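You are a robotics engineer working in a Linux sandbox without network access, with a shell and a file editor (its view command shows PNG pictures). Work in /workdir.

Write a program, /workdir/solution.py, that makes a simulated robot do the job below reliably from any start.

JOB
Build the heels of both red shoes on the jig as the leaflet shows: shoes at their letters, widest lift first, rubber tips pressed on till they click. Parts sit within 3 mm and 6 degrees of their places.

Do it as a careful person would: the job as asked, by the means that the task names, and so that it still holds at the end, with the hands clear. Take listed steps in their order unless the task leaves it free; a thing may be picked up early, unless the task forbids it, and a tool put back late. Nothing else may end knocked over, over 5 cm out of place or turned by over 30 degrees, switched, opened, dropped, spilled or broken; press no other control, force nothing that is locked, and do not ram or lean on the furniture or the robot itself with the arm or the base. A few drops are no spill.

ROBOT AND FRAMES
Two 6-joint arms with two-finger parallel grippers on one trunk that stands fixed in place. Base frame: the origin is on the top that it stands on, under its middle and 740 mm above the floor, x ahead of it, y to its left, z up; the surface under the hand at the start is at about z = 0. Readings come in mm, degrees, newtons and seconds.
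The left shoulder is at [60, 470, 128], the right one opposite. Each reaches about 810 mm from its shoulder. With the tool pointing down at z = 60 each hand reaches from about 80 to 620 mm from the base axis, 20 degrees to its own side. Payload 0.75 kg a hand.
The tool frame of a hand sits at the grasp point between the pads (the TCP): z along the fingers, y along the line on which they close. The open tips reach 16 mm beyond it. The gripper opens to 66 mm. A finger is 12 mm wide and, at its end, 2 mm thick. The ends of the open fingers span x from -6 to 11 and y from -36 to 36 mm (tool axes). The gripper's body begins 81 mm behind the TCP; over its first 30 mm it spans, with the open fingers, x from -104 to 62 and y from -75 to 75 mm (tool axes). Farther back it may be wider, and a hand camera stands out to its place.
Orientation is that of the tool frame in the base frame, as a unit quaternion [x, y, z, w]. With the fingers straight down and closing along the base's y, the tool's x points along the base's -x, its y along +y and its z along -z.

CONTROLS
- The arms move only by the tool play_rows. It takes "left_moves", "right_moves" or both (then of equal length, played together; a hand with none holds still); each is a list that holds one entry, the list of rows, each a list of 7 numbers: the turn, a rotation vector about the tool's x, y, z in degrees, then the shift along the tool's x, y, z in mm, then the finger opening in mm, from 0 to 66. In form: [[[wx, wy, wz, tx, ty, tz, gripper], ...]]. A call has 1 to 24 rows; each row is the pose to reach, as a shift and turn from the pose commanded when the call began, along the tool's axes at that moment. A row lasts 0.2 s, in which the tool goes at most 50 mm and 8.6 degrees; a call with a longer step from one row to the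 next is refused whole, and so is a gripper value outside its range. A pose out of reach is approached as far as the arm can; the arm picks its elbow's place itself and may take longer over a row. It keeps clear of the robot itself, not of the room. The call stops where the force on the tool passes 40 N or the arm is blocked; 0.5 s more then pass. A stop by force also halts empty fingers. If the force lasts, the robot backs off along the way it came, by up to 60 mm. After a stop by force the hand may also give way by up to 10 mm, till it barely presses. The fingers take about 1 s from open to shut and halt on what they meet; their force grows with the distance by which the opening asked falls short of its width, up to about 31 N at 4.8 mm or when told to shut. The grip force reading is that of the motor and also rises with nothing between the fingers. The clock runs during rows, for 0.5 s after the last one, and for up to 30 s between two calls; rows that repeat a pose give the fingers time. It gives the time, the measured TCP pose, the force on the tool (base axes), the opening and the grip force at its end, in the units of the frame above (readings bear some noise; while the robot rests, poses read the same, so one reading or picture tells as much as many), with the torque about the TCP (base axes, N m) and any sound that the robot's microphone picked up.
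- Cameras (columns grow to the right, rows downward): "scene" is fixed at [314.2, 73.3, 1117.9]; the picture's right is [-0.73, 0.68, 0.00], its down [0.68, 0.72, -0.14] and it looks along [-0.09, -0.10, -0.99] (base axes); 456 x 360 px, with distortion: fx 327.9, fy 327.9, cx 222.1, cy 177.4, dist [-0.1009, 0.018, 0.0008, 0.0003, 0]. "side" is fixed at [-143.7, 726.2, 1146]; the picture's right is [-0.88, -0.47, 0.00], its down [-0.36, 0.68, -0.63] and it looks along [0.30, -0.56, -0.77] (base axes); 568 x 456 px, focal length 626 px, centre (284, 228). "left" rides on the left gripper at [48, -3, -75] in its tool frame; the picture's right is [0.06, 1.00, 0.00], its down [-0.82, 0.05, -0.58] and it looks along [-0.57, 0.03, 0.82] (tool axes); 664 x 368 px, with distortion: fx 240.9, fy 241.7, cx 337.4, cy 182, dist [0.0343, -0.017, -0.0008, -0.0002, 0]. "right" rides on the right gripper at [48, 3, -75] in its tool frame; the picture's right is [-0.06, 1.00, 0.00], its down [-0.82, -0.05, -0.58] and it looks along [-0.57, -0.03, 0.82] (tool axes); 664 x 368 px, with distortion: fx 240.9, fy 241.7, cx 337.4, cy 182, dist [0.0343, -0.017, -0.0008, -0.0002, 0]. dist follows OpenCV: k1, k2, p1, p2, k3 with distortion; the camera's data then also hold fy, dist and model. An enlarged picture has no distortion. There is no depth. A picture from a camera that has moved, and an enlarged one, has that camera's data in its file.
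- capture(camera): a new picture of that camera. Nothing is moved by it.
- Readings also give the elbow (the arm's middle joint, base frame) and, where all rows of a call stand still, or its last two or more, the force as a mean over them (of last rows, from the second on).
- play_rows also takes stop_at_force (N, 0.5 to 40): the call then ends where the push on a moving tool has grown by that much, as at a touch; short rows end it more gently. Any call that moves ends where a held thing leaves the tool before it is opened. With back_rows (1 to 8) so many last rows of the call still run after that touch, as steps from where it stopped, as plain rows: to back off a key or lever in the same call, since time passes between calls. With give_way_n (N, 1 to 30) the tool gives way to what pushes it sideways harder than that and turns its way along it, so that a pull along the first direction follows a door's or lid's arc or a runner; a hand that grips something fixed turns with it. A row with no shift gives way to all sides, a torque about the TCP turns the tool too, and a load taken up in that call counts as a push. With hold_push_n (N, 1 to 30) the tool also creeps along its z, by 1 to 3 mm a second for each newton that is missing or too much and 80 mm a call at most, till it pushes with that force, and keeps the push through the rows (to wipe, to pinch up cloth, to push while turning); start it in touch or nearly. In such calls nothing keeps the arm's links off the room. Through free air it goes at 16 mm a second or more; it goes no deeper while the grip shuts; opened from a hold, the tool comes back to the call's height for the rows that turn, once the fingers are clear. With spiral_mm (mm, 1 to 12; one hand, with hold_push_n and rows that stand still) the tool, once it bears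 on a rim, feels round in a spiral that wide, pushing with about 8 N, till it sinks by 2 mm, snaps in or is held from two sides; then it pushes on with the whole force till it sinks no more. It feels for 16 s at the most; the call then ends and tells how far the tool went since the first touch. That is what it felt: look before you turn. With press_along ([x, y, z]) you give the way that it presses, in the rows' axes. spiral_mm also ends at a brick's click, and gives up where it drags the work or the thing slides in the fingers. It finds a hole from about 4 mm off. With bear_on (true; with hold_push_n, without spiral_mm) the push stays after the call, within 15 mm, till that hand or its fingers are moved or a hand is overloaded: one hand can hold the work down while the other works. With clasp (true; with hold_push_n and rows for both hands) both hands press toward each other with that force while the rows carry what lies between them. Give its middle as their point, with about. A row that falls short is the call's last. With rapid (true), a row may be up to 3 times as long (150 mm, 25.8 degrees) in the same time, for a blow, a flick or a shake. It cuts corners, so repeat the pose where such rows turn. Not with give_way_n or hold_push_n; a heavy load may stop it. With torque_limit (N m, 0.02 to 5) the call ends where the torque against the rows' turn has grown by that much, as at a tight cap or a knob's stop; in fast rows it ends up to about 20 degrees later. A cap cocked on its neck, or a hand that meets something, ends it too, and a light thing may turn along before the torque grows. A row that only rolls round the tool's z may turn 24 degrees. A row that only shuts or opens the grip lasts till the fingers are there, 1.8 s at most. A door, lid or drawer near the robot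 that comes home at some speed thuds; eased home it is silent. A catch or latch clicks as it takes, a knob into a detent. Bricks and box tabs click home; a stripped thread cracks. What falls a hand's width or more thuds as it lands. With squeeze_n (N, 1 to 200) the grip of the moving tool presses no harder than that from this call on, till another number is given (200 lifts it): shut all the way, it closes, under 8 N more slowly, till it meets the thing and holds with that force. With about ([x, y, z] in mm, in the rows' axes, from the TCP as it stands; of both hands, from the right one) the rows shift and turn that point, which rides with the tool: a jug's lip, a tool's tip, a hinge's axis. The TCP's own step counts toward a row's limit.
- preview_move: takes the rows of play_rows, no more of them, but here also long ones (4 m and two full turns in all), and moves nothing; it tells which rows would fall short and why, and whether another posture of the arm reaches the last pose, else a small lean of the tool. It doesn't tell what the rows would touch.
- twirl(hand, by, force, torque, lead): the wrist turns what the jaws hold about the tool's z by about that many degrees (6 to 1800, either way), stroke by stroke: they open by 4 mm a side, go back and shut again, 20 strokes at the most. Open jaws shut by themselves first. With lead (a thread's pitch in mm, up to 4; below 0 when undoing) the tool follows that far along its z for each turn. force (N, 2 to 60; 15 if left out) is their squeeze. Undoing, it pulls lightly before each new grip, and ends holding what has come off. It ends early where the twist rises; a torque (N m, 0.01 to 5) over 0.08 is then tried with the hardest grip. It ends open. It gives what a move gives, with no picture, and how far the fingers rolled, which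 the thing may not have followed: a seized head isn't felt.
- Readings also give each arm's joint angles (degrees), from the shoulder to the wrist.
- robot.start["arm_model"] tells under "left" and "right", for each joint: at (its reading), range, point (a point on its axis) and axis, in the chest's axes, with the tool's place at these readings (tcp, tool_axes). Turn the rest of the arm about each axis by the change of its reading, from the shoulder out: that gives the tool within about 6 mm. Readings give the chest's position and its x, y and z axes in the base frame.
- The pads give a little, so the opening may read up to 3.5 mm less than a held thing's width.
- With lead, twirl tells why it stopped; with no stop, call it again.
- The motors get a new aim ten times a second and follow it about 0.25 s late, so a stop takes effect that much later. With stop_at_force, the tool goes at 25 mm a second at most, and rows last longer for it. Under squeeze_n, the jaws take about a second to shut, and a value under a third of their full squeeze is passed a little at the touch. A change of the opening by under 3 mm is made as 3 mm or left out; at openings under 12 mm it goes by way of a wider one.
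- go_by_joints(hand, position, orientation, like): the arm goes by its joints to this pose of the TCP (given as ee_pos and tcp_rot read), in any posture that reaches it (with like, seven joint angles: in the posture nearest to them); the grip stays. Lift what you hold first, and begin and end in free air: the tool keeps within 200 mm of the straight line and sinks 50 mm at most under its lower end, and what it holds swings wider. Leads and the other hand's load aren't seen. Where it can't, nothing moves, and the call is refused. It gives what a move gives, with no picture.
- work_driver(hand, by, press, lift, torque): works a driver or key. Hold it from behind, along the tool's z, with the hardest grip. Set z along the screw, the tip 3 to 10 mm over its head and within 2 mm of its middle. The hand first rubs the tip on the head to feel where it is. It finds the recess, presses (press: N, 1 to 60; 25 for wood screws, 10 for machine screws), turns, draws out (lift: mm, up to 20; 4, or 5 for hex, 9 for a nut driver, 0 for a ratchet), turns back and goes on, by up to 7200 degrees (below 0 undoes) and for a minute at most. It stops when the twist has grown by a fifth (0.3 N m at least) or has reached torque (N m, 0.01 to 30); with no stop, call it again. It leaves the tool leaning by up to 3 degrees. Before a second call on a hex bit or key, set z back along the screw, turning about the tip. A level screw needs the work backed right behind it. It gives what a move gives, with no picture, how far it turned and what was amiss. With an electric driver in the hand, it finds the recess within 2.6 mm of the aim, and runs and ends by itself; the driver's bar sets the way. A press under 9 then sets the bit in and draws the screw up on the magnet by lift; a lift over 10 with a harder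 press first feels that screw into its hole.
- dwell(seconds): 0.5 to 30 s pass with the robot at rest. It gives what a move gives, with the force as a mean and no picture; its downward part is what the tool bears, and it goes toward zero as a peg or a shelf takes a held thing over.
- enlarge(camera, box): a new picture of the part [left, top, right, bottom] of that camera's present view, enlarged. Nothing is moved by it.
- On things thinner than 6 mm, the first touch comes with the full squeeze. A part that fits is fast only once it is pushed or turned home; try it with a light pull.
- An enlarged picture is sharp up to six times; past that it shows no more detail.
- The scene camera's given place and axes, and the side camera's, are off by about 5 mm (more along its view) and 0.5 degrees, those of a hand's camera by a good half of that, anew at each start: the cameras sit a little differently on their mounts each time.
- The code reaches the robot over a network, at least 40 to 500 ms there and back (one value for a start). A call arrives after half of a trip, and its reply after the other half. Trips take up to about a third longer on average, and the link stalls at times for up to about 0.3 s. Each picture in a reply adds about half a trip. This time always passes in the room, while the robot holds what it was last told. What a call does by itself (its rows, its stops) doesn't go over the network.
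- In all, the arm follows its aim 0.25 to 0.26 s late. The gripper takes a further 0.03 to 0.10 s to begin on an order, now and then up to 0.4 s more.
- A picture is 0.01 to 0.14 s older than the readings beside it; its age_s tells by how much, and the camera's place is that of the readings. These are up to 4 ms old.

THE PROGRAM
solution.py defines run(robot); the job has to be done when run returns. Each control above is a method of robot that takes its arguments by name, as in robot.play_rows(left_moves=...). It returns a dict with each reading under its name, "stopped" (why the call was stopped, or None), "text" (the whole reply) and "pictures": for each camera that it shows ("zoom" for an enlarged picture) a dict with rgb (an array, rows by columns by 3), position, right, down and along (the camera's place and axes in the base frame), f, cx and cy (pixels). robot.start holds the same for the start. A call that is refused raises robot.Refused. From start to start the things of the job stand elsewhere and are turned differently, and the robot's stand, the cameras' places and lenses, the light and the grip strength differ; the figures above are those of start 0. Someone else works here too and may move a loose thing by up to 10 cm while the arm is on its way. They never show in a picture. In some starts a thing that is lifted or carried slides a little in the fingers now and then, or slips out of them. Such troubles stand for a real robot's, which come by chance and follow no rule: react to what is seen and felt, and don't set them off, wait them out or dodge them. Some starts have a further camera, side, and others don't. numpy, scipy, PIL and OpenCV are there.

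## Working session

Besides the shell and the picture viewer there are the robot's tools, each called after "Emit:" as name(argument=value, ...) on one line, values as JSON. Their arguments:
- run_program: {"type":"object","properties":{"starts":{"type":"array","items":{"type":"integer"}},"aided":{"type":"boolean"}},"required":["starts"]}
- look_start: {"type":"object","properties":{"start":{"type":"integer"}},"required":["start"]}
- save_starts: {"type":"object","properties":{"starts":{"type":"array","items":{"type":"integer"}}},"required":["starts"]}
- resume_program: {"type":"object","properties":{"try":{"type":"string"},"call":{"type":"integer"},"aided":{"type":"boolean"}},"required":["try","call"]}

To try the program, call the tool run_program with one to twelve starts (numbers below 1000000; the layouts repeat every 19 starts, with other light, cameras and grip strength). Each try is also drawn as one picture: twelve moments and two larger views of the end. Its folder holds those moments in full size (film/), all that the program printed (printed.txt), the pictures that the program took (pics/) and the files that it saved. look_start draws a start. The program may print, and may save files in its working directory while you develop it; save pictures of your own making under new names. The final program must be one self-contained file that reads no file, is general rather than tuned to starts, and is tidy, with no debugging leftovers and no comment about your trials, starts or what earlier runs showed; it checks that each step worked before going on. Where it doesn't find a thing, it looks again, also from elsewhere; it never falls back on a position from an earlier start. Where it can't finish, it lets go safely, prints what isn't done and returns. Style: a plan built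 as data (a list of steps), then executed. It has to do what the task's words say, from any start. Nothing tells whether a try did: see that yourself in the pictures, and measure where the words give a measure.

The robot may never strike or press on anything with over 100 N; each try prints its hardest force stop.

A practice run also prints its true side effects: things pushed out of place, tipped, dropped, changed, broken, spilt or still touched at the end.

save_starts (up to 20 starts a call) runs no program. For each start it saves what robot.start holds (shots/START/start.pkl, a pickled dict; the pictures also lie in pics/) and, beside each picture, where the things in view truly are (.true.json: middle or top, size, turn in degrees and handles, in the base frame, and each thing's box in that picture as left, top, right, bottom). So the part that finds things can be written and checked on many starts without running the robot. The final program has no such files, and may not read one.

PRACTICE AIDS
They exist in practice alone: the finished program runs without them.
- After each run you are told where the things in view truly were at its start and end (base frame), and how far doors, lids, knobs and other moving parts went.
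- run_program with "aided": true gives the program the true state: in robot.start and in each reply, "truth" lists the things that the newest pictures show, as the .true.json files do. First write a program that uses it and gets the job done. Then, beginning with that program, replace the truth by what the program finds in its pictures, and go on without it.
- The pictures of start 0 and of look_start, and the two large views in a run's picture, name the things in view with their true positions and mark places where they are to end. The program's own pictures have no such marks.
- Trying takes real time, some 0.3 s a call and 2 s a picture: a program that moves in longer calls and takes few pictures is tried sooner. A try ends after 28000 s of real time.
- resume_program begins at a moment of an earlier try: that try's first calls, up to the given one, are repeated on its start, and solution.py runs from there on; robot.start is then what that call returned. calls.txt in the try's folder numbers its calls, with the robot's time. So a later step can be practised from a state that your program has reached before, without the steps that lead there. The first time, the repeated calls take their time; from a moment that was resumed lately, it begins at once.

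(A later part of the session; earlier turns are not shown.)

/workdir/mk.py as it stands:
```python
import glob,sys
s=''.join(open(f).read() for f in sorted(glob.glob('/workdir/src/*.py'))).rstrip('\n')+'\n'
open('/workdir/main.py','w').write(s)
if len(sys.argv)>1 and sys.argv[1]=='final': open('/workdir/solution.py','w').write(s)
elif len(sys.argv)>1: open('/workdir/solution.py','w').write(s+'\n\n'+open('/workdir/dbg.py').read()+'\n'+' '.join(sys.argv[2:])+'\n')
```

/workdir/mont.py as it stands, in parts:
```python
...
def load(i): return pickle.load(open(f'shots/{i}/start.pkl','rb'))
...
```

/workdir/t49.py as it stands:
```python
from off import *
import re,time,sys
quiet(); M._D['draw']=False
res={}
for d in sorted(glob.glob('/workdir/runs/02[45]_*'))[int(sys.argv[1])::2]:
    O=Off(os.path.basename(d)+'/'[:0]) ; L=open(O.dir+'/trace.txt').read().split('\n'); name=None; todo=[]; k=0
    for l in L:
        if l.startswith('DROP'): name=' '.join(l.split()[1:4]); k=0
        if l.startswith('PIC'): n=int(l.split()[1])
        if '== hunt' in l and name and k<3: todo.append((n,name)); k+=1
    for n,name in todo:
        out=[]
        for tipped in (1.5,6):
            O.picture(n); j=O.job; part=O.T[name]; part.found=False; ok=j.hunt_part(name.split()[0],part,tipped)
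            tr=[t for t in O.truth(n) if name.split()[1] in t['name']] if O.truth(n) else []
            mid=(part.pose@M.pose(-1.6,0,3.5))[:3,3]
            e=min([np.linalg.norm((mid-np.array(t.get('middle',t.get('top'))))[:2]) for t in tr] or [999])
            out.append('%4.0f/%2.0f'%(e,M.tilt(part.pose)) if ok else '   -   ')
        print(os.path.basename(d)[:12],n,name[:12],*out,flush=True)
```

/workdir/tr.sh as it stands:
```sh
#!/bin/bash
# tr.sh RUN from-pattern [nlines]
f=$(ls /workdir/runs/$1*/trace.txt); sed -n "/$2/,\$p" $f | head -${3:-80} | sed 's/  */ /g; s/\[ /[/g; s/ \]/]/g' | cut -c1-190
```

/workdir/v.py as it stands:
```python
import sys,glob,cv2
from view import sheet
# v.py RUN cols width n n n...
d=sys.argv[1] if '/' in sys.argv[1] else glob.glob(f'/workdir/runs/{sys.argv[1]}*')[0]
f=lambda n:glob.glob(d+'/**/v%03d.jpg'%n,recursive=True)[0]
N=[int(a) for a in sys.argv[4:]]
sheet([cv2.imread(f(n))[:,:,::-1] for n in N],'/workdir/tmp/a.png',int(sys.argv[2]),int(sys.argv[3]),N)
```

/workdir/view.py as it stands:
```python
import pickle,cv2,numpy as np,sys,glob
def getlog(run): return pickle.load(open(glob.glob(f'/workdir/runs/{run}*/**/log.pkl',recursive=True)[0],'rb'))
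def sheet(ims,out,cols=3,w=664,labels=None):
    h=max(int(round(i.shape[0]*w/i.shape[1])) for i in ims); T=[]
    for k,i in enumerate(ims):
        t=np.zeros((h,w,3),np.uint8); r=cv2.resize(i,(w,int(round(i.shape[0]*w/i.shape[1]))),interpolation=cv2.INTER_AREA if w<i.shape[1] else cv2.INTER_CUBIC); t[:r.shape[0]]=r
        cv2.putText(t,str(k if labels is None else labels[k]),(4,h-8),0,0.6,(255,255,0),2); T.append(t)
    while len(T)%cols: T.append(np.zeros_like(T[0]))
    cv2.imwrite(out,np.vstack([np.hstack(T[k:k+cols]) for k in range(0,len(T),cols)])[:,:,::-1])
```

```bash
cd /workdir && sed -i "s/t.get('middle',t.get('top'))/t['centre']/" t49.py && (python t49.py 0 > tmp/h0.txt 2>&1 &  python t49.py 1 > tmp/h1.txt 2>&1; wait); cat tmp/h0.txt tmp/h1.txt | sed 's/\/ /\//g; s/_start/s/' | awk '{printf "%s %s %s %s %s | ", substr($1,3),$2,substr($3,1,1) substr($4,1,2),$(NF-1),$NF; if (NR%5==0) print ""}'
```

```text
4s12 33 rbr 9/1 8/15 | 4s12 47 lbr 6/0 6/1 | 4s12 70 lcr 5/1 5/1 | 4s12 76 ror 7/0 8/1 | 4s12 90 lor 9/1 10/2 | 
4s12 105 rgr 5/1 6/4 | 4s12 152 rgr 6/1 5/3 | 4s7 40 lbr 2/1 3/2 | 4s7 56 rcr 1/0 1/0 | 4s7 62 lcr 2/1 2/3 | 
4s7 78 ror 9/1 6/17 | 4s7 103 rgr 6/1 7/4 | 4s7 118 lgr 3/1 3/2 | 4s7 132 rru 7/0 7/1 | 4s7 153 lru 2/1 2/2 | 
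5s12 34 rbr 8/1 8/1 | 5s12 49 lbr 7/2 8/7 | 5s12 66 rcr 9/2 8/9 | 5s12 83 lcr 5/1 5/1 | 5s12 85 lcr 4/0 4/2 | 
5s12 87 lcr 4/0 3/1 | 5s16 34 rbr 6/6 7/10 | 5s16 51 lbr 9/3 7/10 | 5s16 67 rcr 7/1 7/1 | 5s16 75 lcr 6/0 6/0 | 
5s16 84 ror 8/1 8/1 | 5s16 100 lor 6/1 6/1 | 5s16 115 rgr 9/0 8/2 | 5s16 130 lgr 6/2 6/5 | 5s16 145 rru 9/1 9/1 | 
5s16 162 lru 7/2 7/11 | 5s4 33 rbr 7/0 7/1 | 5s4 48 lbr 8/0 8/1 | 5s4 50 lbr 9/0 9/1 | 5s4 52 lbr 9/1 9/2 | 
4s3 32 rbr 3/1 3/1 | 4s3 39 lbr 5/0 5/0 | 4s3 53 rcr 4/1 2/15 | 4s3 67 lcr 3/0 3/0 | 4s3 74 ror 3/1 4/1 | 
4s3 88 lor 4/1 5/2 | 4s3 102 rgr 2/1 2/16 | 4s3 118 lgr - 192/24 | 4s3 119 lgr - - | 4s3 120 lgr - - | 
4s9 32 rbr 16/1 16/2 | 4s9 48 lbr 6/1 7/1 | 4s9 56 rcr 12/2 12/10 | 4s9 64 rcr 10/2 11/7 | 4s9 71 rcr 11/2 12/6 | 
5s15 34 rbr 7/1 5/4 | 5s15 50 lbr 7/1 7/1 | 5s15 59 rcr 4/1 5/17 | 5s15 76 lcr 10/1 11/2 | 5s15 94 ror 7/1 8/7 | 
5s15 110 lor 8/1 7/17 | 5s15 128 rgr 7/0 7/1 | 5s15 145 lgr 7/1 7/1 | 5s15 153 rru 8/0 8/1 | 5s15 174 lru 5/1 5/1 | 
5s18 34 rbr 5/1 9/11 | 5s18 43 rbr 8/2 9/8 | 5s18 52 rbr 8/1 8/10 | 5s18 67 lbr 10/1 10/1 | 5s18 82 rcr 8/0 8/1 | 
5s18 84 rcr 8/1 8/1 | 5s18 86 rcr 9/0 9/1 | 5s9 35 rbr - 7/39 | 5s9 36 rbr 9/33 7/42 | 5s9 37 rbr - - | 
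```

```bash
cd /workdir && python mk.py dev "_drop_test([s+' shoe' for s in SIDES], 5, 75); _D['stop']='put the cream'"
```

```text
(no output)
```

Emit:
run_program(starts=[0,1,6,8,10,13], aided=true)

```text
start 0: the program ran to its end; ended at 338 s after 172 calls; force stops 0; side effects: none; picture: runs/026_start0/film.png
truly, at the start (base frame, mm): heeling jig middle [330.0, -25.0, 59.0], turned -90.0 degrees; left red shoe middle [342.0, 175.0, 73.0], turned 0.0 degrees; brown heel lift middle [339.0, 275.0, 20.0], turned 1.0 degrees; cream heel lift middle [254.0, 274.0, 20.0], turned 1.0 degrees; orange heel lift middle [424.0, 275.0, 20.0], turned 1.0 degrees; grey heel lift middle [339.0, 357.0, 20.0], turned 1.0 degrees; right red shoe middle [346.0, -217.0, 73.0], turned 1.0 degrees; brown heel lift middle [432.0, -397.0, 20.0], turned 1.0 degrees; cream heel lift middle [347.0, -398.0, 20.0], turned 1.0 degrees; orange heel lift middle [261.0, -317.0, 20.0], turned 1.0 degrees; grey heel lift middle [346.0, -316.0, 20.0], turned 1.0 degrees; rubber heel tip middle [424.0, 357.0, 20.0], turned 1.0 degrees; rubber heel tip middle [262.0, -399.0, 20.0], turned 1.0 degrees; right heel parts board middle [347.0, -304.0, 51.0], turned -89.0 degrees; left heel parts board middle [341.0, 263.0, 51.0], turned -89.0 degrees; leaflet middle [611.0, 11.0, 133.0], turned -85.0 degrees
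truly, at the end (base frame, mm): heeling jig middle [330.0, -25.0, 59.0], turned -90.0 degrees; left red shoe middle [330.0, 28.0, 89.0], turned 0.0 degrees; brown heel lift middle [245.0, 27.0, 115.0], turned 0.0 degrees; cream heel lift middle [254.0, 274.0, 20.0], turned 1.0 degrees; orange heel lift middle [424.0, 275.0, 20.0], turned 1.0 degrees; grey heel lift middle [339.0, 357.0, 20.0], turned 1.0 degrees; right red shoe middle [330.0, -78.0, 89.0], turned 0.0 degrees; brown heel lift middle [245.0, -77.0, 115.0], turned 0.0 degrees; cream heel lift middle [347.0, -398.0, 20.0], turned 1.0 degrees; orange heel lift middle [261.0, -317.0, 20.0], turned 1.0 degrees; grey heel lift middle [346.0, -316.0, 20.0], turned 1.0 degrees; rubber heel tip middle [424.0, 357.0, 20.0], turned 1.0 degrees; rubber heel tip middle [262.0, -399.0, 20.0], turned 1.0 degrees; right heel parts board middle [347.0, -304.0, 51.0], turned -89.0 degrees; left heel parts board middle [341.0, 263.0, 51.0], turned -89.0 degrees; duster middle [264.0, 505.0, 19.0], its own corners [[333.0, 550.0, 1.0], [312.0, 476.0, 18.0], [174.0, 454.0, 1.0], [177.0, 536.0, 11.0]], 24% lying open

start 1: the program ran to its end; ended at 491 s after 166 calls; force stops 0; side effects: none; picture: runs/026_start1/film.png
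truly, at the start (base frame, mm): heeling jig middle [330.0, 75.0, 59.0], turned -90.0 degrees; left red shoe middle [343.0, 246.0, 73.0], turned -2.0 degrees; brown heel lift middle [345.0, 345.0, 20.0], turned -2.0 degrees; cream heel lift middle [260.0, 349.0, 20.0], turned -2.0 degrees; orange heel lift middle [430.0, 342.0, 20.0], turned -2.0 degrees; grey heel lift middle [349.0, 427.0, 20.0], turned -2.0 degrees; right red shoe middle [327.0, -114.0, 73.0], turned 7.0 degrees; brown heel lift middle [432.0, -283.0, 20.0], turned 7.0 degrees; cream heel lift middle [348.0, -294.0, 20.0], turned 7.0 degrees; orange heel lift middle [253.0, -223.0, 20.0], turned 7.0 degrees; grey heel lift middle [338.0, -212.0, 20.0], turned 7.0 degrees; rubber heel tip middle [434.0, 424.0, 20.0], turned -2.0 degrees; rubber heel tip middle [264.0, -304.0, 20.0], turned 7.0 degrees; right heel parts board middle [338.0, -200.0, 51.0], turned -83.0 degrees; left heel parts board middle [347.0, 333.0, 51.0], turned -92.0 degrees; leaflet middle [614.0, -9.0, 133.0], turned -94.0 degrees
truly, at the end (base frame, mm): heeling jig middle [330.0, 75.0, 59.0], turned -90.0 degrees; left red shoe middle [343.0, 246.0, 73.0], turned -2.0 degrees; brown heel lift middle [345.0, 345.0, 20.0], turned -2.0 degrees; cream heel lift middle [260.0, 349.0, 20.0], turned -2.0 degrees; orange heel lift middle [430.0, 342.0, 20.0], turned -2.0 degrees; grey heel lift middle [349.0, 427.0, 20.0], turned -2.0 degrees; right red shoe middle [91.0, -239.0, 30.0], turned -62.0 degrees; brown heel lift middle [432.0, -283.0, 20.0], turned 7.0 degrees; cream heel lift middle [348.0, -294.0, 20.0], turned 7.0 degrees; orange heel lift middle [253.0, -223.0, 20.0], turned 7.0 degrees; grey heel lift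 middle [338.0, -213.0, 20.0], turned 7.0 degrees; rubber heel tip middle [434.0, 424.0, 20.0], turned -2.0 degrees; rubber heel tip middle [264.0, -305.0, 20.0], turned 7.0 degrees; left heel parts board middle [347.0, 333.0, 51.0], turned -92.0 degrees; right heel parts board middle [338.0, -201.0, 51.0], turned -83.0 degrees; duster middle [264.0, 605.0, 19.0], its own corners [[333.0, 650.0, 1.0], [312.0, 576.0, 18.0], [174.0, 554.0, 1.0], [177.0, 636.0, 11.0]], 24% lying open
Stopped: the fingers do not get around the right shoe
Not done: set the right shoe on the jig; set the left shoe on the jig; put the brown lift on the right shoe; put the brown lift on the left shoe; put the cream lift on the right shoe; put the cream lift on the left shoe; put the orange lift on the right shoe; put the orange lift on the left shoe; put the grey lift on the right shoe; put the grey lift on the left shoe; put the rubber tip on the right shoe; press the right tip home; put the rubber tip on the left shoe; press the left tip home; make sure of the left shoe; make sure of the right shoe

start 6: the program ran to its end; ended at 347 s after 170 calls; force stops 0; side effects: none; picture: runs/026_start6/film.png
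truly, at the start (base frame, mm): heeling jig middle [330.0, 75.0, 59.0], turned -90.0 degrees; left red shoe middle [346.0, 249.0, 73.0], turned -1.0 degrees; brown heel lift middle [346.0, 348.0, 20.0], turned -1.0 degrees; cream heel lift middle [261.0, 349.0, 20.0], turned -1.0 degrees; orange heel lift middle [431.0, 347.0, 20.0], turned -1.0 degrees; grey heel lift middle [347.0, 430.0, 20.0], turned -1.0 degrees; right red shoe middle [336.0, -117.0, 73.0], turned 3.0 degrees; brown heel lift middle [429.0, -294.0, 20.0], turned 3.0 degrees; cream heel lift middle [344.0, -298.0, 20.0], turned 3.0 degrees; orange heel lift middle [255.0, -221.0, 20.0], turned 3.0 degrees; grey heel lift middle [340.0, -216.0, 20.0], turned 3.0 degrees; rubber heel tip middle [432.0, 429.0, 20.0], turned -1.0 degrees; rubber heel tip middle [260.0, -303.0, 20.0], turned 3.0 degrees; right heel parts board middle [341.0, -204.0, 51.0], turned -87.0 degrees; left heel parts board middle [347.0, 336.0, 51.0], turned -91.0 degrees; leaflet middle [629.0, 25.0, 133.0], turned -93.0 degrees
truly, at the end (base frame, mm): heeling jig middle [330.0, 75.0, 59.0], turned -90.0 degrees; left red shoe middle [330.0, 128.0, 89.0], turned 0.0 degrees; brown heel lift middle [245.0, 127.0, 115.0], turned 0.0 degrees; cream heel lift middle [261.0, 348.0, 20.0], turned -1.0 degrees; orange heel lift middle [431.0, 347.0, 20.0], turned 0.0 degrees; grey heel lift middle [347.0, 429.0, 20.0], turned 0.0 degrees; right red shoe middle [330.0, 22.0, 89.0], turned 0.0 degrees; brown heel lift middle [245.0, 23.0, 115.0], turned 0.0 degrees; cream heel lift middle [344.0, -298.0, 20.0], turned 3.0 degrees; orange heel lift middle [255.0, -220.0, 20.0], turned 3.0 degrees; grey heel lift middle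 [340.0, -216.0, 20.0], turned 3.0 degrees; rubber heel tip middle [432.0, 429.0, 20.0], turned 0.0 degrees; rubber heel tip middle [260.0, -302.0, 20.0], turned 3.0 degrees; left heel parts board middle [349.0, 335.0, 51.0], turned -90.0 degrees; right heel parts board middle [341.0, -204.0, 51.0], turned -87.0 degrees; duster middle [264.0, 605.0, 19.0], its own corners [[333.0, 650.0, 1.0], [312.0, 576.0, 18.0], [174.0, 554.0, 1.0], [177.0, 636.0, 11.0]], 24% lying open

start 8: the program ran to its end; ended at 402 s after 194 calls; force stops 0; side effects: none; picture: runs/026_start8/film.png
truly, at the start (base frame, mm): heeling jig middle [330.0, 25.0, 59.0], turned -90.0 degrees; left red shoe middle [340.0, 208.0, 73.0], turned 0.0 degrees; brown heel lift middle [338.0, 307.0, 20.0], turned 0.0 degrees; cream heel lift middle [253.0, 307.0, 20.0], turned 0.0 degrees; orange heel lift middle [423.0, 307.0, 20.0], turned 0.0 degrees; grey heel lift middle [339.0, 389.0, 20.0], turned 0.0 degrees; right red shoe middle [346.0, -142.0, 73.0], turned -2.0 degrees; brown heel lift middle [424.0, -326.0, 20.0], turned -2.0 degrees; cream heel lift middle [339.0, -323.0, 20.0], turned -2.0 degrees; orange heel lift middle [257.0, -238.0, 20.0], turned -2.0 degrees; grey heel lift middle [342.0, -241.0, 20.0], turned -2.0 degrees; rubber heel tip middle [424.0, 389.0, 20.0], turned 0.0 degrees; rubber heel tip middle [254.0, -320.0, 20.0], turned -2.0 degrees; right heel parts board middle [344.0, -229.0, 51.0], turned -92.0 degrees; left heel parts board middle [340.0, 295.0, 51.0], turned -90.0 degrees; leaflet middle [618.0, 92.0, 133.0], turned -94.0 degrees
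truly, at the end (base frame, mm): heeling jig middle [330.0, 25.0, 59.0], turned -90.0 degrees; left red shoe middle [330.0, 78.0, 89.0], turned 0.0 degrees; brown heel lift middle [245.0, 77.0, 115.0], turned 1.0 degrees; cream heel lift middle [253.0, 308.0, 20.0], turned 0.0 degrees; orange heel lift middle [424.0, 307.0, 20.0], turned 0.0 degrees; grey heel lift middle [339.0, 389.0, 20.0], turned 0.0 degrees; right red shoe middle [330.0, -27.0, 89.0], turned 0.0 degrees; brown heel lift middle [245.0, -27.0, 115.0], turned 0.0 degrees; cream heel lift middle [340.0, -325.0, 20.0], turned -1.0 degrees; orange heel lift middle [257.0, -240.0, 20.0], turned -2.0 degrees; grey heel lift middle [342.0, -243.0, 20.0], turned -1.0 degrees; rubber heel tip middle [424.0, 390.0, 20.0], turned 0.0 degrees; rubber heel tip middle [256.0, -323.0, 20.0], turned -1.0 degrees; left heel parts board middle [340.0, 296.0, 51.0], turned -90.0 degrees; right heel parts board middle [344.0, -232.0, 51.0], turned -91.0 degrees; duster middle [264.0, 555.0, 19.0], its own corners [[333.0, 600.0, 1.0], [312.0, 526.0, 18.0], [174.0, 504.0, 1.0], [177.0, 586.0, 11.0]], 24% lying open

start 10: the program ran to its end; ended at 344 s after 165 calls; force stops 0; side effects: none; picture: runs/026_start10/film.png
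truly, at the start (base frame, mm): heeling jig middle [330.0, -25.0, 59.0], turned -90.0 degrees; left red shoe middle [347.0, 159.0, 73.0], turned -1.0 degrees; brown heel lift middle [347.0, 258.0, 20.0], turned -1.0 degrees; cream heel lift middle [262.0, 260.0, 20.0], turned -1.0 degrees; orange heel lift middle [432.0, 256.0, 20.0], turned -1.0 degrees; grey heel lift middle [349.0, 340.0, 20.0], turned -1.0 degrees; right red shoe middle [344.0, -206.0, 73.0], turned 3.0 degrees; brown heel lift middle [437.0, -383.0, 20.0], turned 3.0 degrees; cream heel lift middle [352.0, -387.0, 20.0], turned 3.0 degrees; orange heel lift middle [263.0, -310.0, 20.0], turned 3.0 degrees; grey heel lift middle [348.0, -305.0, 20.0], turned 3.0 degrees; rubber heel tip middle [434.0, 338.0, 20.0], turned -1.0 degrees; rubber heel tip middle [267.0, -392.0, 20.0], turned 3.0 degrees; right heel parts board middle [349.0, -293.0, 51.0], turned -87.0 degrees; left heel parts board middle [349.0, 246.0, 51.0], turned -91.0 degrees; leaflet middle [616.0, 50.0, 133.0], turned -86.0 degrees
truly, at the end (base frame, mm): heeling jig middle [330.0, -25.0, 59.0], turned -90.0 degrees; left red shoe middle [330.0, 28.0, 89.0], turned 0.0 degrees; brown heel lift middle [245.0, 26.0, 115.0], turned 0.0 degrees; cream heel lift middle [262.0, 260.0, 20.0], turned -1.0 degrees; orange heel lift middle [432.0, 256.0, 20.0], turned -1.0 degrees; grey heel lift middle [349.0, 340.0, 20.0], turned -1.0 degrees; right red shoe middle [330.0, -77.0, 89.0], turned 0.0 degrees; brown heel lift middle [245.0, -77.0, 115.0], turned 0.0 degrees; cream heel lift middle [352.0, -387.0, 20.0], turned 3.0 degrees; orange heel lift middle [263.0, -309.0, 20.0], turned 3.0 degrees; grey heel lift middle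 [348.0, -305.0, 20.0], turned 3.0 degrees; rubber heel tip middle [434.0, 338.0, 20.0], turned -1.0 degrees; rubber heel tip middle [267.0, -391.0, 20.0], turned 3.0 degrees; right heel parts board middle [349.0, -293.0, 51.0], turned -87.0 degrees; left heel parts board middle [349.0, 246.0, 51.0], turned -91.0 degrees; duster middle [264.0, 505.0, 19.0], its own corners [[333.0, 550.0, 1.0], [312.0, 476.0, 18.0], [174.0, 454.0, 1.0], [177.0, 536.0, 11.0]], 24% lying open

start 13: the program ran to its end; ended at 285 s after 124 calls; force stops 0; side effects: none; picture: runs/026_start13/film.png
truly, at the start (base frame, mm): heeling jig middle [330.0, 25.0, 59.0], turned -90.0 degrees; left red shoe middle [345.0, 231.0, 73.0], turned -6.0 degrees; brown heel lift middle [353.0, 330.0, 20.0], turned -6.0 degrees; cream heel lift middle [268.0, 339.0, 20.0], turned -6.0 degrees; orange heel lift middle [438.0, 322.0, 20.0], turned -6.0 degrees; grey heel lift middle [361.0, 412.0, 20.0], turned -6.0 degrees; right red shoe middle [339.0, -160.0, 73.0], turned 1.0 degrees; brown heel lift middle [424.0, -340.0, 20.0], turned 1.0 degrees; cream heel lift middle [340.0, -341.0, 20.0], turned 1.0 degrees; orange heel lift middle [254.0, -260.0, 20.0], turned 1.0 degrees; grey heel lift middle [339.0, -259.0, 20.0], turned 1.0 degrees; rubber heel tip middle [446.0, 404.0, 20.0], turned -6.0 degrees; rubber heel tip middle [255.0, -342.0, 20.0], turned 1.0 degrees; right heel parts board middle [340.0, -247.0, 51.0], turned -89.0 degrees; left heel parts board middle [353.0, 318.0, 51.0], turned -96.0 degrees; leaflet middle [618.0, 93.0, 133.0], turned -90.0 degrees
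truly, at the end (base frame, mm): heeling jig middle [330.0, 25.0, 59.0], turned -90.0 degrees; left red shoe middle [330.0, 78.0, 89.0], turned 0.0 degrees; brown heel lift middle [245.0, 77.0, 115.0], turned 0.0 degrees; cream heel lift middle [268.0, 339.0, 20.0], turned -6.0 degrees; orange heel lift middle [438.0, 322.0, 20.0], turned -6.0 degrees; grey heel lift middle [361.0, 412.0, 20.0], turned -6.0 degrees; right red shoe middle [330.0, -28.0, 89.0], turned 0.0 degrees; brown heel lift middle [244.0, -28.0, 115.0], turned 0.0 degrees; cream heel lift middle [340.0, -341.0, 20.0], turned 1.0 degrees; orange heel lift middle [254.0, -260.0, 20.0], turned 1.0 degrees; grey heel lift middle [339.0, -259.0, 20.0], turned 1.0 degrees; rubber heel tip middle [446.0, 404.0, 20.0], turned -6.0 degrees; rubber heel tip middle [255.0, -342.0, 20.0], turned 1.0 degrees; left heel parts board middle [353.0, 318.0, 51.0], turned -96.0 degrees; right heel parts board middle [340.0, -247.0, 51.0], turned -89.0 degrees; duster middle [264.0, 555.0, 19.0], its own corners [[333.0, 600.0, 1.0], [312.0, 526.0, 18.0], [174.0, 504.0, 1.0], [177.0, 586.0, 11.0]], 24% lying open
```

```bash
cd /workdir && for s in 0 1 6 8 10 13; do echo "=== $s"; grep -E "DROP|SETBACK|== grasp|STEP set" runs/026_start$s/trace.txt | sed 's/  */ /g' | cut -c1-100 | grep -v STEP; done; ./tr.sh 026_start1/ 'DROP right' 1 2>/dev/null; sed -n '/DROP right/,$p' runs/026_start1/trace.txt | grep -E 'PIC|right shoe|SETBACK|==' | grep -v '^    - ' | sed 's/  */ /g; s/\[ /[/g' | cut -c1-140 | head -60
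```

```text
=== 0
 == grasp [58. 3.6 2. ] ypr[ 0. -12. 0.]
DROP right shoe from [ 222.5 -217.2 193.4] ypr[-0.7 0.6 -0.5] call 35
SETBACK the right shoe is not in the fingers call 36
 == grasp [58. 3.6 2. ] ypr[ 0. -12. 0.]
 == grasp [58. -3.6 2. ] ypr[ 0. -12. 0.]
DROP left shoe from [154.1 129. 190.4] ypr[-1. 0. 1.] call 86
SETBACK the left shoe is not in the fingers call 87
 == grasp [58. -3.6 2. ] ypr[ 0. -12. 0.]
=== 1
 == grasp [58. 3.6 2. ] ypr[ 0. -12. 0.]
DROP right shoe from [162.5 -76.3 189.9] ypr[ 0.3 0.2 -0.8] call 34
SETBACK the right shoe is not in the fingers call 35
 == grasp [84.6 -3. -4.4] ypr[ -0. -31. 84.]
SETBACK the right shoe has yet to be taken by its waist call 63
SETBACK the right shoe lies where the hand cannot take it call 69
 == grasp [58. 3.6 10.4] ypr[ -4.9 -10.9 24.5]
SETBACK the fingers do not get around the right shoe call 81
 == grasp [58. 3.6 10.4] ypr[ 4.9 10.9 24.5]
SETBACK the fingers do not get around the right shoe call 94
 == grasp [58. 3.6 10.4] ypr[ -4.9 -10.9 24.5]
SETBACK the fingers do not get around the right shoe call 111
 == grasp [58. 3.6 10.4] ypr[175.1 10.9 -24.5]
SETBACK the fingers do not get around the right shoe call 128
 == grasp [58. 3.6 10.4] ypr[-0. 0. 24.]
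SETBACK the fingers do not get around the right shoe call 142
SETBACK the right shoe lies where the hand cannot take it call 148
 == grasp [58. 3.6 10.4] ypr[180. 0. -24.]
SETBACK the fingers do not get around the right shoe call 160
=== 6
 == grasp [58. 3.6 2. ] ypr[ 0. -12. 0.]
DROP right shoe from [246.4 12.9 153.1] ypr[ 0.2 -0.1 0.5] call 41
SETBACK the right shoe is not in the fingers call 42
 == grasp [58. 3.6 2. ] ypr[ 0. -12. 0.]
 == grasp [58. -3.6 2. ] ypr[ 0. -12. 0.]
DROP left shoe from [265.1 242.4 161.2] ypr[-0.9 -0.4 -1.5] call 90
SETBACK the left shoe is not in the fingers call 91
 == grasp [58. -3.6 2. ] ypr[ 0. -24. 0.]
=== 8
 == grasp [58. 3.6 2. ] ypr[ 0. -12. 0.]
DROP right shoe from [215.8 -73.7 164.3] ypr[-0.8 0.1 -0.5] call 36
SETBACK the right shoe is not in the fingers call 37
 == grasp [58. 3.6 2. ] ypr[ 0. -12. 0.]
 == grasp [58. -3.6 2. ] ypr[ 0. -12. 0.]
DROP left shoe from [217.4 118.8 165.3] ypr[ 0.1 -0.1 0.2] call 89
SETBACK the left shoe is not in the fingers call 90
 == grasp [85.5 -9. -6. ] ypr[ -0. -31. 90.]
SETBACK the left shoe has yet to be taken by its waist call 113
 == grasp [58. -3.6 8.3] ypr[ -3.8 -11.4 18.4]
=== 10
 == grasp [58. 3.6 2. ] ypr[ 0. -12. 0.]
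DROP right shoe from [ 263.5 -208.8 148.8] ypr[ 2.5 -0.3 1.2] call 33
SETBACK the right shoe is not in the fingers call 34
 == grasp [58. 3.6 2. ] ypr[ 0. -24. 0.]
 == grasp [58. -3.6 2. ] ypr[ 0. -12. 0.]
DROP left shoe from [248.4 26.5 165.6] ypr[0. 0.5 0.2] call 81
SETBACK the left shoe is not in the fingers call 82
 == grasp [58. -3.6 2. ] ypr[ 0. -12. 0.]
=== 13
 == grasp [58. 3.6 2. ] ypr[ 0. -12. 0.]
DROP right shoe from [248. -31. 130.] ypr[-0.4 -0.2 -0.2] call 41
 == grasp [58. -3.6 2. ] ypr[ 0. -12. 0.]
DROP left shoe from [247.1 74.1 152.4] ypr[-0.7 -0.1 -0.4] call 67
SETBACK the left shoe is not in the fingers call 68
DROP right shoe from [162.5 -76.3 189.9] ypr[0.3 0.2 -0.8] call 34
SETBACK the right shoe is not in the fingers call 35
STEP set the right shoe on the jig call 36
PIC 12 right call 38 tool [140.1 -76.9 217.7] ypr[-0.8 -0. -2.1] cpu 30
 + right shoe n82 sup0.62 sur3 col0.17 in room [422.1 -91.9 93.4] ypr[-3.4 18.2 -5.5] sd [0.5 0.3 0.3 4.1 1.3 0.9]
 == hunt True
PIC 13 right call 40 tool [398.3 -133.8 194.4] ypr[26.8 1. 0.3] cpu 36
PIC 14 right call 42 tool [115.1 -7.3 213.7] ypr[-0.4 -0.1 -2.6] cpu 38
 + right shoe n123 sup0.92 sur2 col0.83 in room [203.1 10.1 48.3] ypr[-28.6 7.4 -61.8] sd [0.3 0.2 0.5 1.4 1.9 1. ]
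 == hunt True
PIC 15 right call 44 tool [193. -67.7 190.9] ypr[27. 0.8 -0.9] cpu 43
 + right shoe n100 sup0.75 sur1 col0.48 in room [201.9 9.7 50.4] ypr[-28.2 8.3 -62.2] sd [0.2 0.2 0.5 1.1 1.2 1. ]
 == grasp [84.6 -3. -4.4] ypr[-0. -31. 84.]
PIC 16 right call 46 tool [262.2 -64.9 116. ] ypr[-0.6 -6.5 22.1] cpu 45
 + right shoe n33 sup0.94 sur2 col0.26 in room [202. 9.7 49.8] ypr[-29. 7.3 -62.2] sd [0.3 0.2 0.6 1.2 1.8 1. ]
PIC 17 right call 48 tool [268. -54.4 85.6] ypr[-1.8 -7.2 21.5] cpu 45
 + right shoe n30 sup1.00 sur1 col0.24 in room [202. 9.8 49.7] ypr[-28.8 7.5 -62.2] sd [0.3 0.2 0.4 1.2 1.4 1. ]
PIC 18 right call 50 tool [264.6 -54.7 84.4] ypr[-1.4 -7. 21.5] cpu 46
 + right shoe n31 sup1.00 sur0 col0.24 in room [201.8 9.6 50. ] ypr[-28.7 7.6 -62.2] sd [0.3 0.2 0.3 1.1 1.2 1. ]
PIC 19 right call 52 tool [266.6 -53. 85.3] ypr[-1.4 -7.2 21.9] cpu 46
 + right shoe n31 sup1.00 sur1 col0.26 in room [201.9 9.6 49.9] ypr[-28.8 7.6 -62.3] sd [0.3 0.2 0.3 1.1 1.1 1. ]
 == advance 0.3 miss [-1.8 -4.3 -1.7]
PIC 20 right call 54 tool [271.2 -39.5 37.3] ypr[-1.3 -6.9 21.2] cpu 47
 + right shoe n14 sup1.00 sur0 col0.19 in room [201.9 9.6 49.9] ypr[-28.8 7.5 -62.3] sd [0.3 0.2 0.2 1.1 0.9 1. ]
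PIC 21 right call 59 tool [114.2 -228.3 65.6] ypr[-32. -7.7 14.5] cpu 47
 + right shoe n14 sup1.00 sur1 col0.21 WIDE5 in hand [-67.3 52.1 0.1] ypr[-31.9 3.2 -84. ] sd [2.1 1. 2.3 1.3 4.7 1.9]
 == advance 3.1 miss [1.4 1. 3.1]
SETBACK the right shoe has yet to be taken by its waist call 63
STEP set the right shoe on the jig call 65
PIC 22 right call 67 tool [105.9 -215. 227.3] ypr[0.2 0.4 -0.2] cpu 49
 + right shoe n109 sup0.99 sur3 col0.47 in room [80.9 -144.8 33.5] ypr[-61.6 -0.2 -79.2] sd [0.2 0.3 0.6 1.9 1.4 1.6]
 == hunt True
PIC 23 right call 69 tool [99.2 -247.2 200.2] ypr[27.7 0.4 0.3] cpu 55
 + right shoe n52 sup0.94 sur0 col0.33 in room [81.6 -144.7 32.5] ypr[-61.6 -0.6 -79.1] sd [0.9 0.3 0.7 1.3 1.3 1.2]
SETBACK the right shoe lies where the hand cannot take it call 69
STEP set the right shoe on the jig call 70
PIC 24 right call 72 tool [105.9 -214. 226.8] ypr[0.7 0.5 0. ] cpu 64
 + right shoe n106 sup0.76 sur5 col0.52 in room [80.9 -144.9 32.8] ypr[-63.2 -7.7 -76.4] sd [0.3 0.2 0.9 1.4 1.3 1.2]
 == hunt True
PIC 25 right call 74 tool [98.8 -246.2 200.3] ypr[27.9 0.5 0.4] cpu 69
 + right shoe n52 sup0.87 sur2 col0.31 in room [79.4 -147. 34.7] ypr[-63.4 -6.6 -76.4] sd [0.9 0.3 0.8 1.4 1.6 1.2]
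 == grasp [58. 3.6 10.4] ypr[-4.9 -10.9 24.5]
PIC 26 right call 77 tool [151.7 -148.8 79.3] ypr[-53.2 -11.7 -54.1] cpu 73
 + right shoe n119 sup0.96 sur29 col0.32 in room [80.7 -146.7 31.5] ypr[-61. -1.4 -77.8] sd [0.3 0.2 0.3 1.5 1.4 1.2]
PIC 27 right call 79 tool [137.2 -173.8 51.6] ypr[-51.3 -8.4 -54.6] cpu 74
 + right shoe n110 sup1.00 sur9 col0.24 in room [81.1 -146.2 32.4] ypr[-61.3 -1.1 -77.8] sd [0.2 0.2 0.2 1.5 1.1 1.1]
 == advance 14.0 miss [9.7 6.9 7.7]
SETBACK the fingers do not get around the right shoe call 81
STEP set the right shoe on the jig call 83
PIC 28 right call 85 tool [107.8 -215.9 222.8] ypr[0.2 0.3 -1.4] cpu 75
 + right shoe n100 sup0.79 sur5 col0.53 in room [81.1 -145.5 32.6] ypr[-63.3 -8.1 -76.4] sd [0.3 0.2 0.9 1.3 1.4 1.2]
 == hunt True
PIC 29 right call 87 tool [97.9 -251.3 194.6] ypr[27.9 0.5 -0.7] cpu 81
 + right shoe n51 sup0.86 sur3 col0.30 in room [79. -146.9 34.2] ypr[-63.4 -6.4 -76.9] sd [0.9 0.3 0.8 1.4 1.4 1.2]
 == grasp [58. 3.6 10.4] ypr[4.9 10.9 24.5]
PIC 30 right call 90 tool [165.2 -177.4 81.9] ypr[-73.2 1.7 -52.6] cpu 89
 + right shoe n114 sup0.99 sur25 col0.26 in room [79.6 -146.9 32.9] ypr[-61.4 -1.4 -78.6] sd [0.4 0.3 0.3 1.6 1.6 1.5]
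PIC 31 right call 92 tool [141.7 -185.1 49.5] ypr[-71.2 5.4 -55.5] cpu 90
 + right shoe n92 sup1.00 sur4 col0.19 in room [79.5 -147. 32.8] ypr[-61.5 -1.3 -78.6] sd [0.4 0.3 0.3 1.5 1.5 1.5]
 == advance 12.6 miss [11.3 1.8 6. ]
```

```bash
cd /workdir && python v.py 026_start1/ 2 700 22 26 27 31 2>/dev/null || python v.py /workdir/runs/026_start1 2 700 22 26 27 31; for f in runs/02[23]*/trace.txt runs/026_start8/trace.txt; do grep -A12 'yet to be\|== grasp \[8' $f | grep -q . && echo $f && grep -E '== grasp|SETBACK|\+ (right|left) shoe.* in room' $f | sed 's/  */ /g; s/\[ /[/g' | grep -B1 '== grasp \[58.*[1-9][0-9]*\.[0-9]*\]$' | cut -c1-130; done
```

```text
runs/023_start59/trace.txt
 + right shoe n159 sup0.99 sur1 col0.83 in room [146.6 -272.4 38.1] ypr[119.9 2.2 68.1] sd [0.2 0.3 0.3 1.6 1.3 1.4]
 == grasp [58. 3.6 6.2] ypr[2.5 -11.7 -12.3]
runs/023_start74/trace.txt
 + right shoe n158 sup0.79 sur4 col0.93 in room [150.9 -271. 39.8] ypr[117.6 2.3 68.3] sd [0.2 0.2 0.4 1.3 1.4 1.2]
 == grasp [58. 3.6 8.3] ypr[3.8 -11.4 -18.4]
runs/023_start78/trace.txt
runs/026_start8/trace.txt
 + left shoe n107 sup0.98 sur0 col0.62 in room [144.5 267.1 39.5] ypr[-121. 2.6 -68.3] sd [0.2 0.2 0.4 1.3 1.1 1.1]
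 == grasp [58. -3.6 8.3] ypr[-3.8 -11.4 18.4]
```

View /workdir/tmp/a.png

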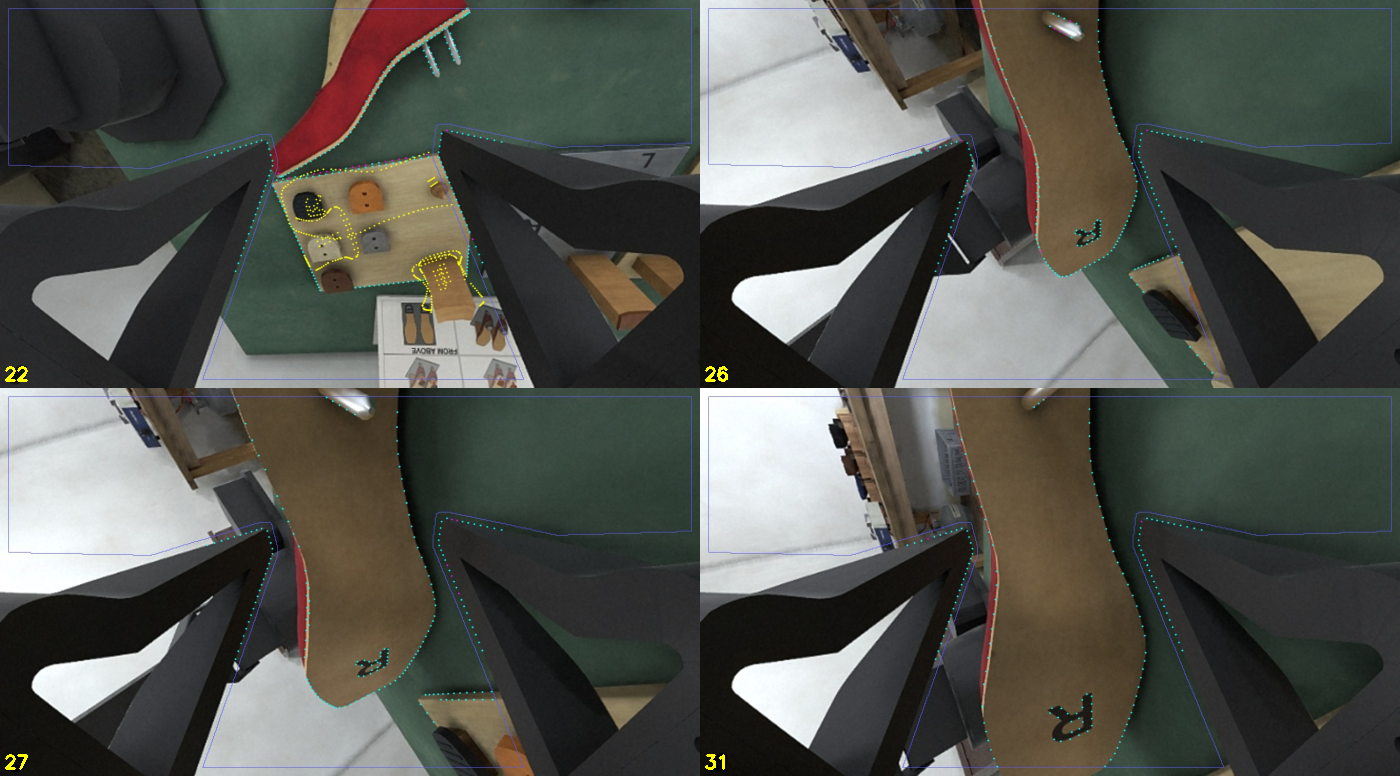

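```bash
cd /workdir && ls shots; for s in 2 5 17; do python - <<EOF
import json,glob
f=sorted(glob.glob('/workdir/shots/$s/**/*scene*.true.json',recursive=True))[0]
d=json.load(open(f)); d=d if isinstance(d,list) else d.get('things',d)
for t in d:
    if 'shoe' in t['name'] or 'board' in t['name'] or 'jig' in t['name']: print($s,{k:v for k,v in t.items() if k!='box'})
EOF
done; for f in runs/023_start{59,62,74,78,81}/trace.txt; do echo $f; grep -E '== grasp|SETBACK|\+ (right|left) shoe.* in room' $f | sed 's/  */ /g; s/\[ /[/g' | grep -B1 '== grasp' | cut -c1-110 | head -5; done; python -c "
import pickle;s=pickle.load(open('/workdir/shots/2/start.pkl','rb'));print(s['arm_model']['right']['range'])"
```

```text
0
1
10
11
12
13
14
15
16
17
18
2
21
24
3
36
4
40
43
5
55
6
7
8
9
2 {'name': 'heeling jig', 'centre': [330.0, 75.0, 59.0], 'size': [200.0, 240.0, 118.0], 'yaw': -90.0, 'tilt': 0, 'foot_top_z': [0.0, 118.0]}
2 {'name': 'left red shoe', 'centre': [314.0, 243.0, 67.0], 'size': [226.0, 80.0, 114.0], 'yaw': -1.0, 'tilt': 6, 'foot_top_z': [3.0, 131.0]}
2 {'name': 'right red shoe', 'centre': [303.0, -77.0, 33.0], 'size': [226.0, 80.0, 114.0], 'yaw': -147.0, 'tilt': 68, 'foot_top_z': [-31.0, 96.0]}
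2 {'name': 'right heel parts board', 'centre': [368.0, -191.0, 51.0], 'size': [270.0, 250.0, 102.0], 'yaw': -92.0, 'tilt': 0, 'foot_top_z': [0.0, 102.0]}
2 {'name': 'left heel parts board', 'centre': [340.0, 345.0, 51.0], 'size': [270.0, 250.0, 102.0], 'yaw': -90.0, 'tilt': 0, 'foot_top_z': [0.0, 102.0]}
5 {'name': 'heeling jig', 'centre': [330.0, 75.0, 59.0], 'size': [200.0, 240.0, 118.0], 'yaw': -90.0, 'tilt': 0, 'foot_top_z': [0.0, 118.0]}
5 {'name': 'left red shoe', 'centre': [339.0, 266.0, 73.0], 'size': [226.0, 80.0, 114.0], 'yaw': -1.0, 'tilt': 0, 'foot_top_z': [16.0, 130.0]}
5 {'name': 'right red shoe', 'centre': [305.0, -87.0, 36.0], 'size': [226.0, 80.0, 114.0], 'yaw': 10.0, 'tilt': 35, 'foot_top_z': [-76.0, 148.0]}
5 {'name': 'right heel parts board', 'centre': [372.0, -190.0, 51.0], 'size': [270.0, 250.0, 102.0], 'yaw': -87.0, 'tilt': 0, 'foot_top_z': [0.0, 102.0]}
5 {'name': 'left heel parts board', 'centre': [341.0, 354.0, 51.0], 'size': [270.0, 250.0, 102.0], 'yaw': -91.0, 'tilt': 0, 'foot_top_z': [0.0, 102.0]}
17 {'name': 'heeling jig', 'centre': [330.0, -25.0, 59.0], 'size': [200.0, 240.0, 118.0], 'yaw': -90.0, 'tilt': 0, 'foot_top_z': [0.0, 118.0]}
17 {'name': 'left red shoe', 'centre': [346.0, 168.0, 73.0], 'size': [226.0, 80.0, 114.0], 'yaw': 3.0, 'tilt': 0, 'foot_top_z': [16.0, 130.0]}
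17 {'name': 'right red shoe', 'centre': [257.0, -166.0, 29.0], 'size': [226.0, 80.0, 114.0], 'yaw': -158.0, 'tilt': 66, 'foot_top_z': [-47.0, 105.0]}
17 {'name': 'right heel parts board', 'centre': [337.0, -310.0, 51.0], 'size': [270.0, 250.0, 102.0], 'yaw': -89.0, 'tilt': 0, 'foot_top_z': [0.0, 102.0]}
runs/023_start59/trace.txt
 + right shoe n146 sup0.84 sur0 col0.74 in room [363.8 -11.2 46.3] ypr[-145.8 2.6 67.9] sd [0.2 0.3 0.4 1.2 0.
 == grasp [83.6 8.9 -2.9] ypr[0. -31. -78.]
--
 + right shoe n159 sup0.99 sur1 col0.83 in room [146.6 -272.4 38.1] ypr[119.9 2.2 68.1] sd [0.2 0.3 0.3 1.6 1.
 == grasp [58. 3.6 6.2] ypr[2.5 -11.7 -12.3]
runs/023_start62/trace.txt
 + right shoe n107 sup0.69 sur11 col0.33 in room [451.3 -110.3 127.7] ypr[-0.3 28.5 -0.8] sd [0.3 0.2 0.3 1.9 
 == grasp [58. 3.6 2. ] ypr[180. 36. 0.]
--
 + right shoe n148 sup0.74 sur1 col0.53 in room [246. -108.6 93.8] ypr[10.5 26.8 25. ] sd [0.4 0.2 0.2 1.4 1.2
 == grasp [58. 3.6 2. ] ypr[0. -12. 0.]
runs/023_start74/trace.txt
 + right shoe n132 sup0.93 sur5 col0.76 in room [329.3 -118.7 51.9] ypr[-157.7 8.1 65.2] sd [0.1 0.2 0.4 1.2 0
 == grasp [85.5 9. -6. ] ypr[0. -31. -90.]
--
 + right shoe n158 sup0.79 sur4 col0.93 in room [150.9 -271. 39.8] ypr[117.6 2.3 68.3] sd [0.2 0.2 0.4 1.3 1.4
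 == grasp [58. 3.6 8.3] ypr[3.8 -11.4 -18.4]
runs/023_start78/trace.txt
 + right shoe n78 sup0.68 sur2 col0.54 in room [369.8 -11.1 35.1] ypr[-145.2 1. 67. ] sd [0.2 0.3 0.7 1.4 1.9 
 == grasp [85.5 9. -6. ] ypr[0. -31. -90.]
runs/023_start81/trace.txt
 + right shoe n118 sup0.97 sur2 col0.46 in room [248.3 -106.9 94. ] ypr[10.7 26.3 24.9] sd [0.3 0.2 0.2 1.2 1.
 == grasp [58. 3.6 2. ] ypr[0. -12. 0.]
--
 + right shoe n97 sup0.99 sur2 col0.34 in room [248.1 -105.5 92.5] ypr[10.3 26.4 24.4] sd [0.1 0.1 0.1 1.1 1. 
 == grasp [58. -3.6 2. ] ypr[0. -12. 0.]
[[-175.0, 175.0], [-104.0, 70.0], [0.0, 0.0], [2.0, 178.0], [-175.0, 175.0], [-105.0, 126.0], [-175.0, 175.0]]
```

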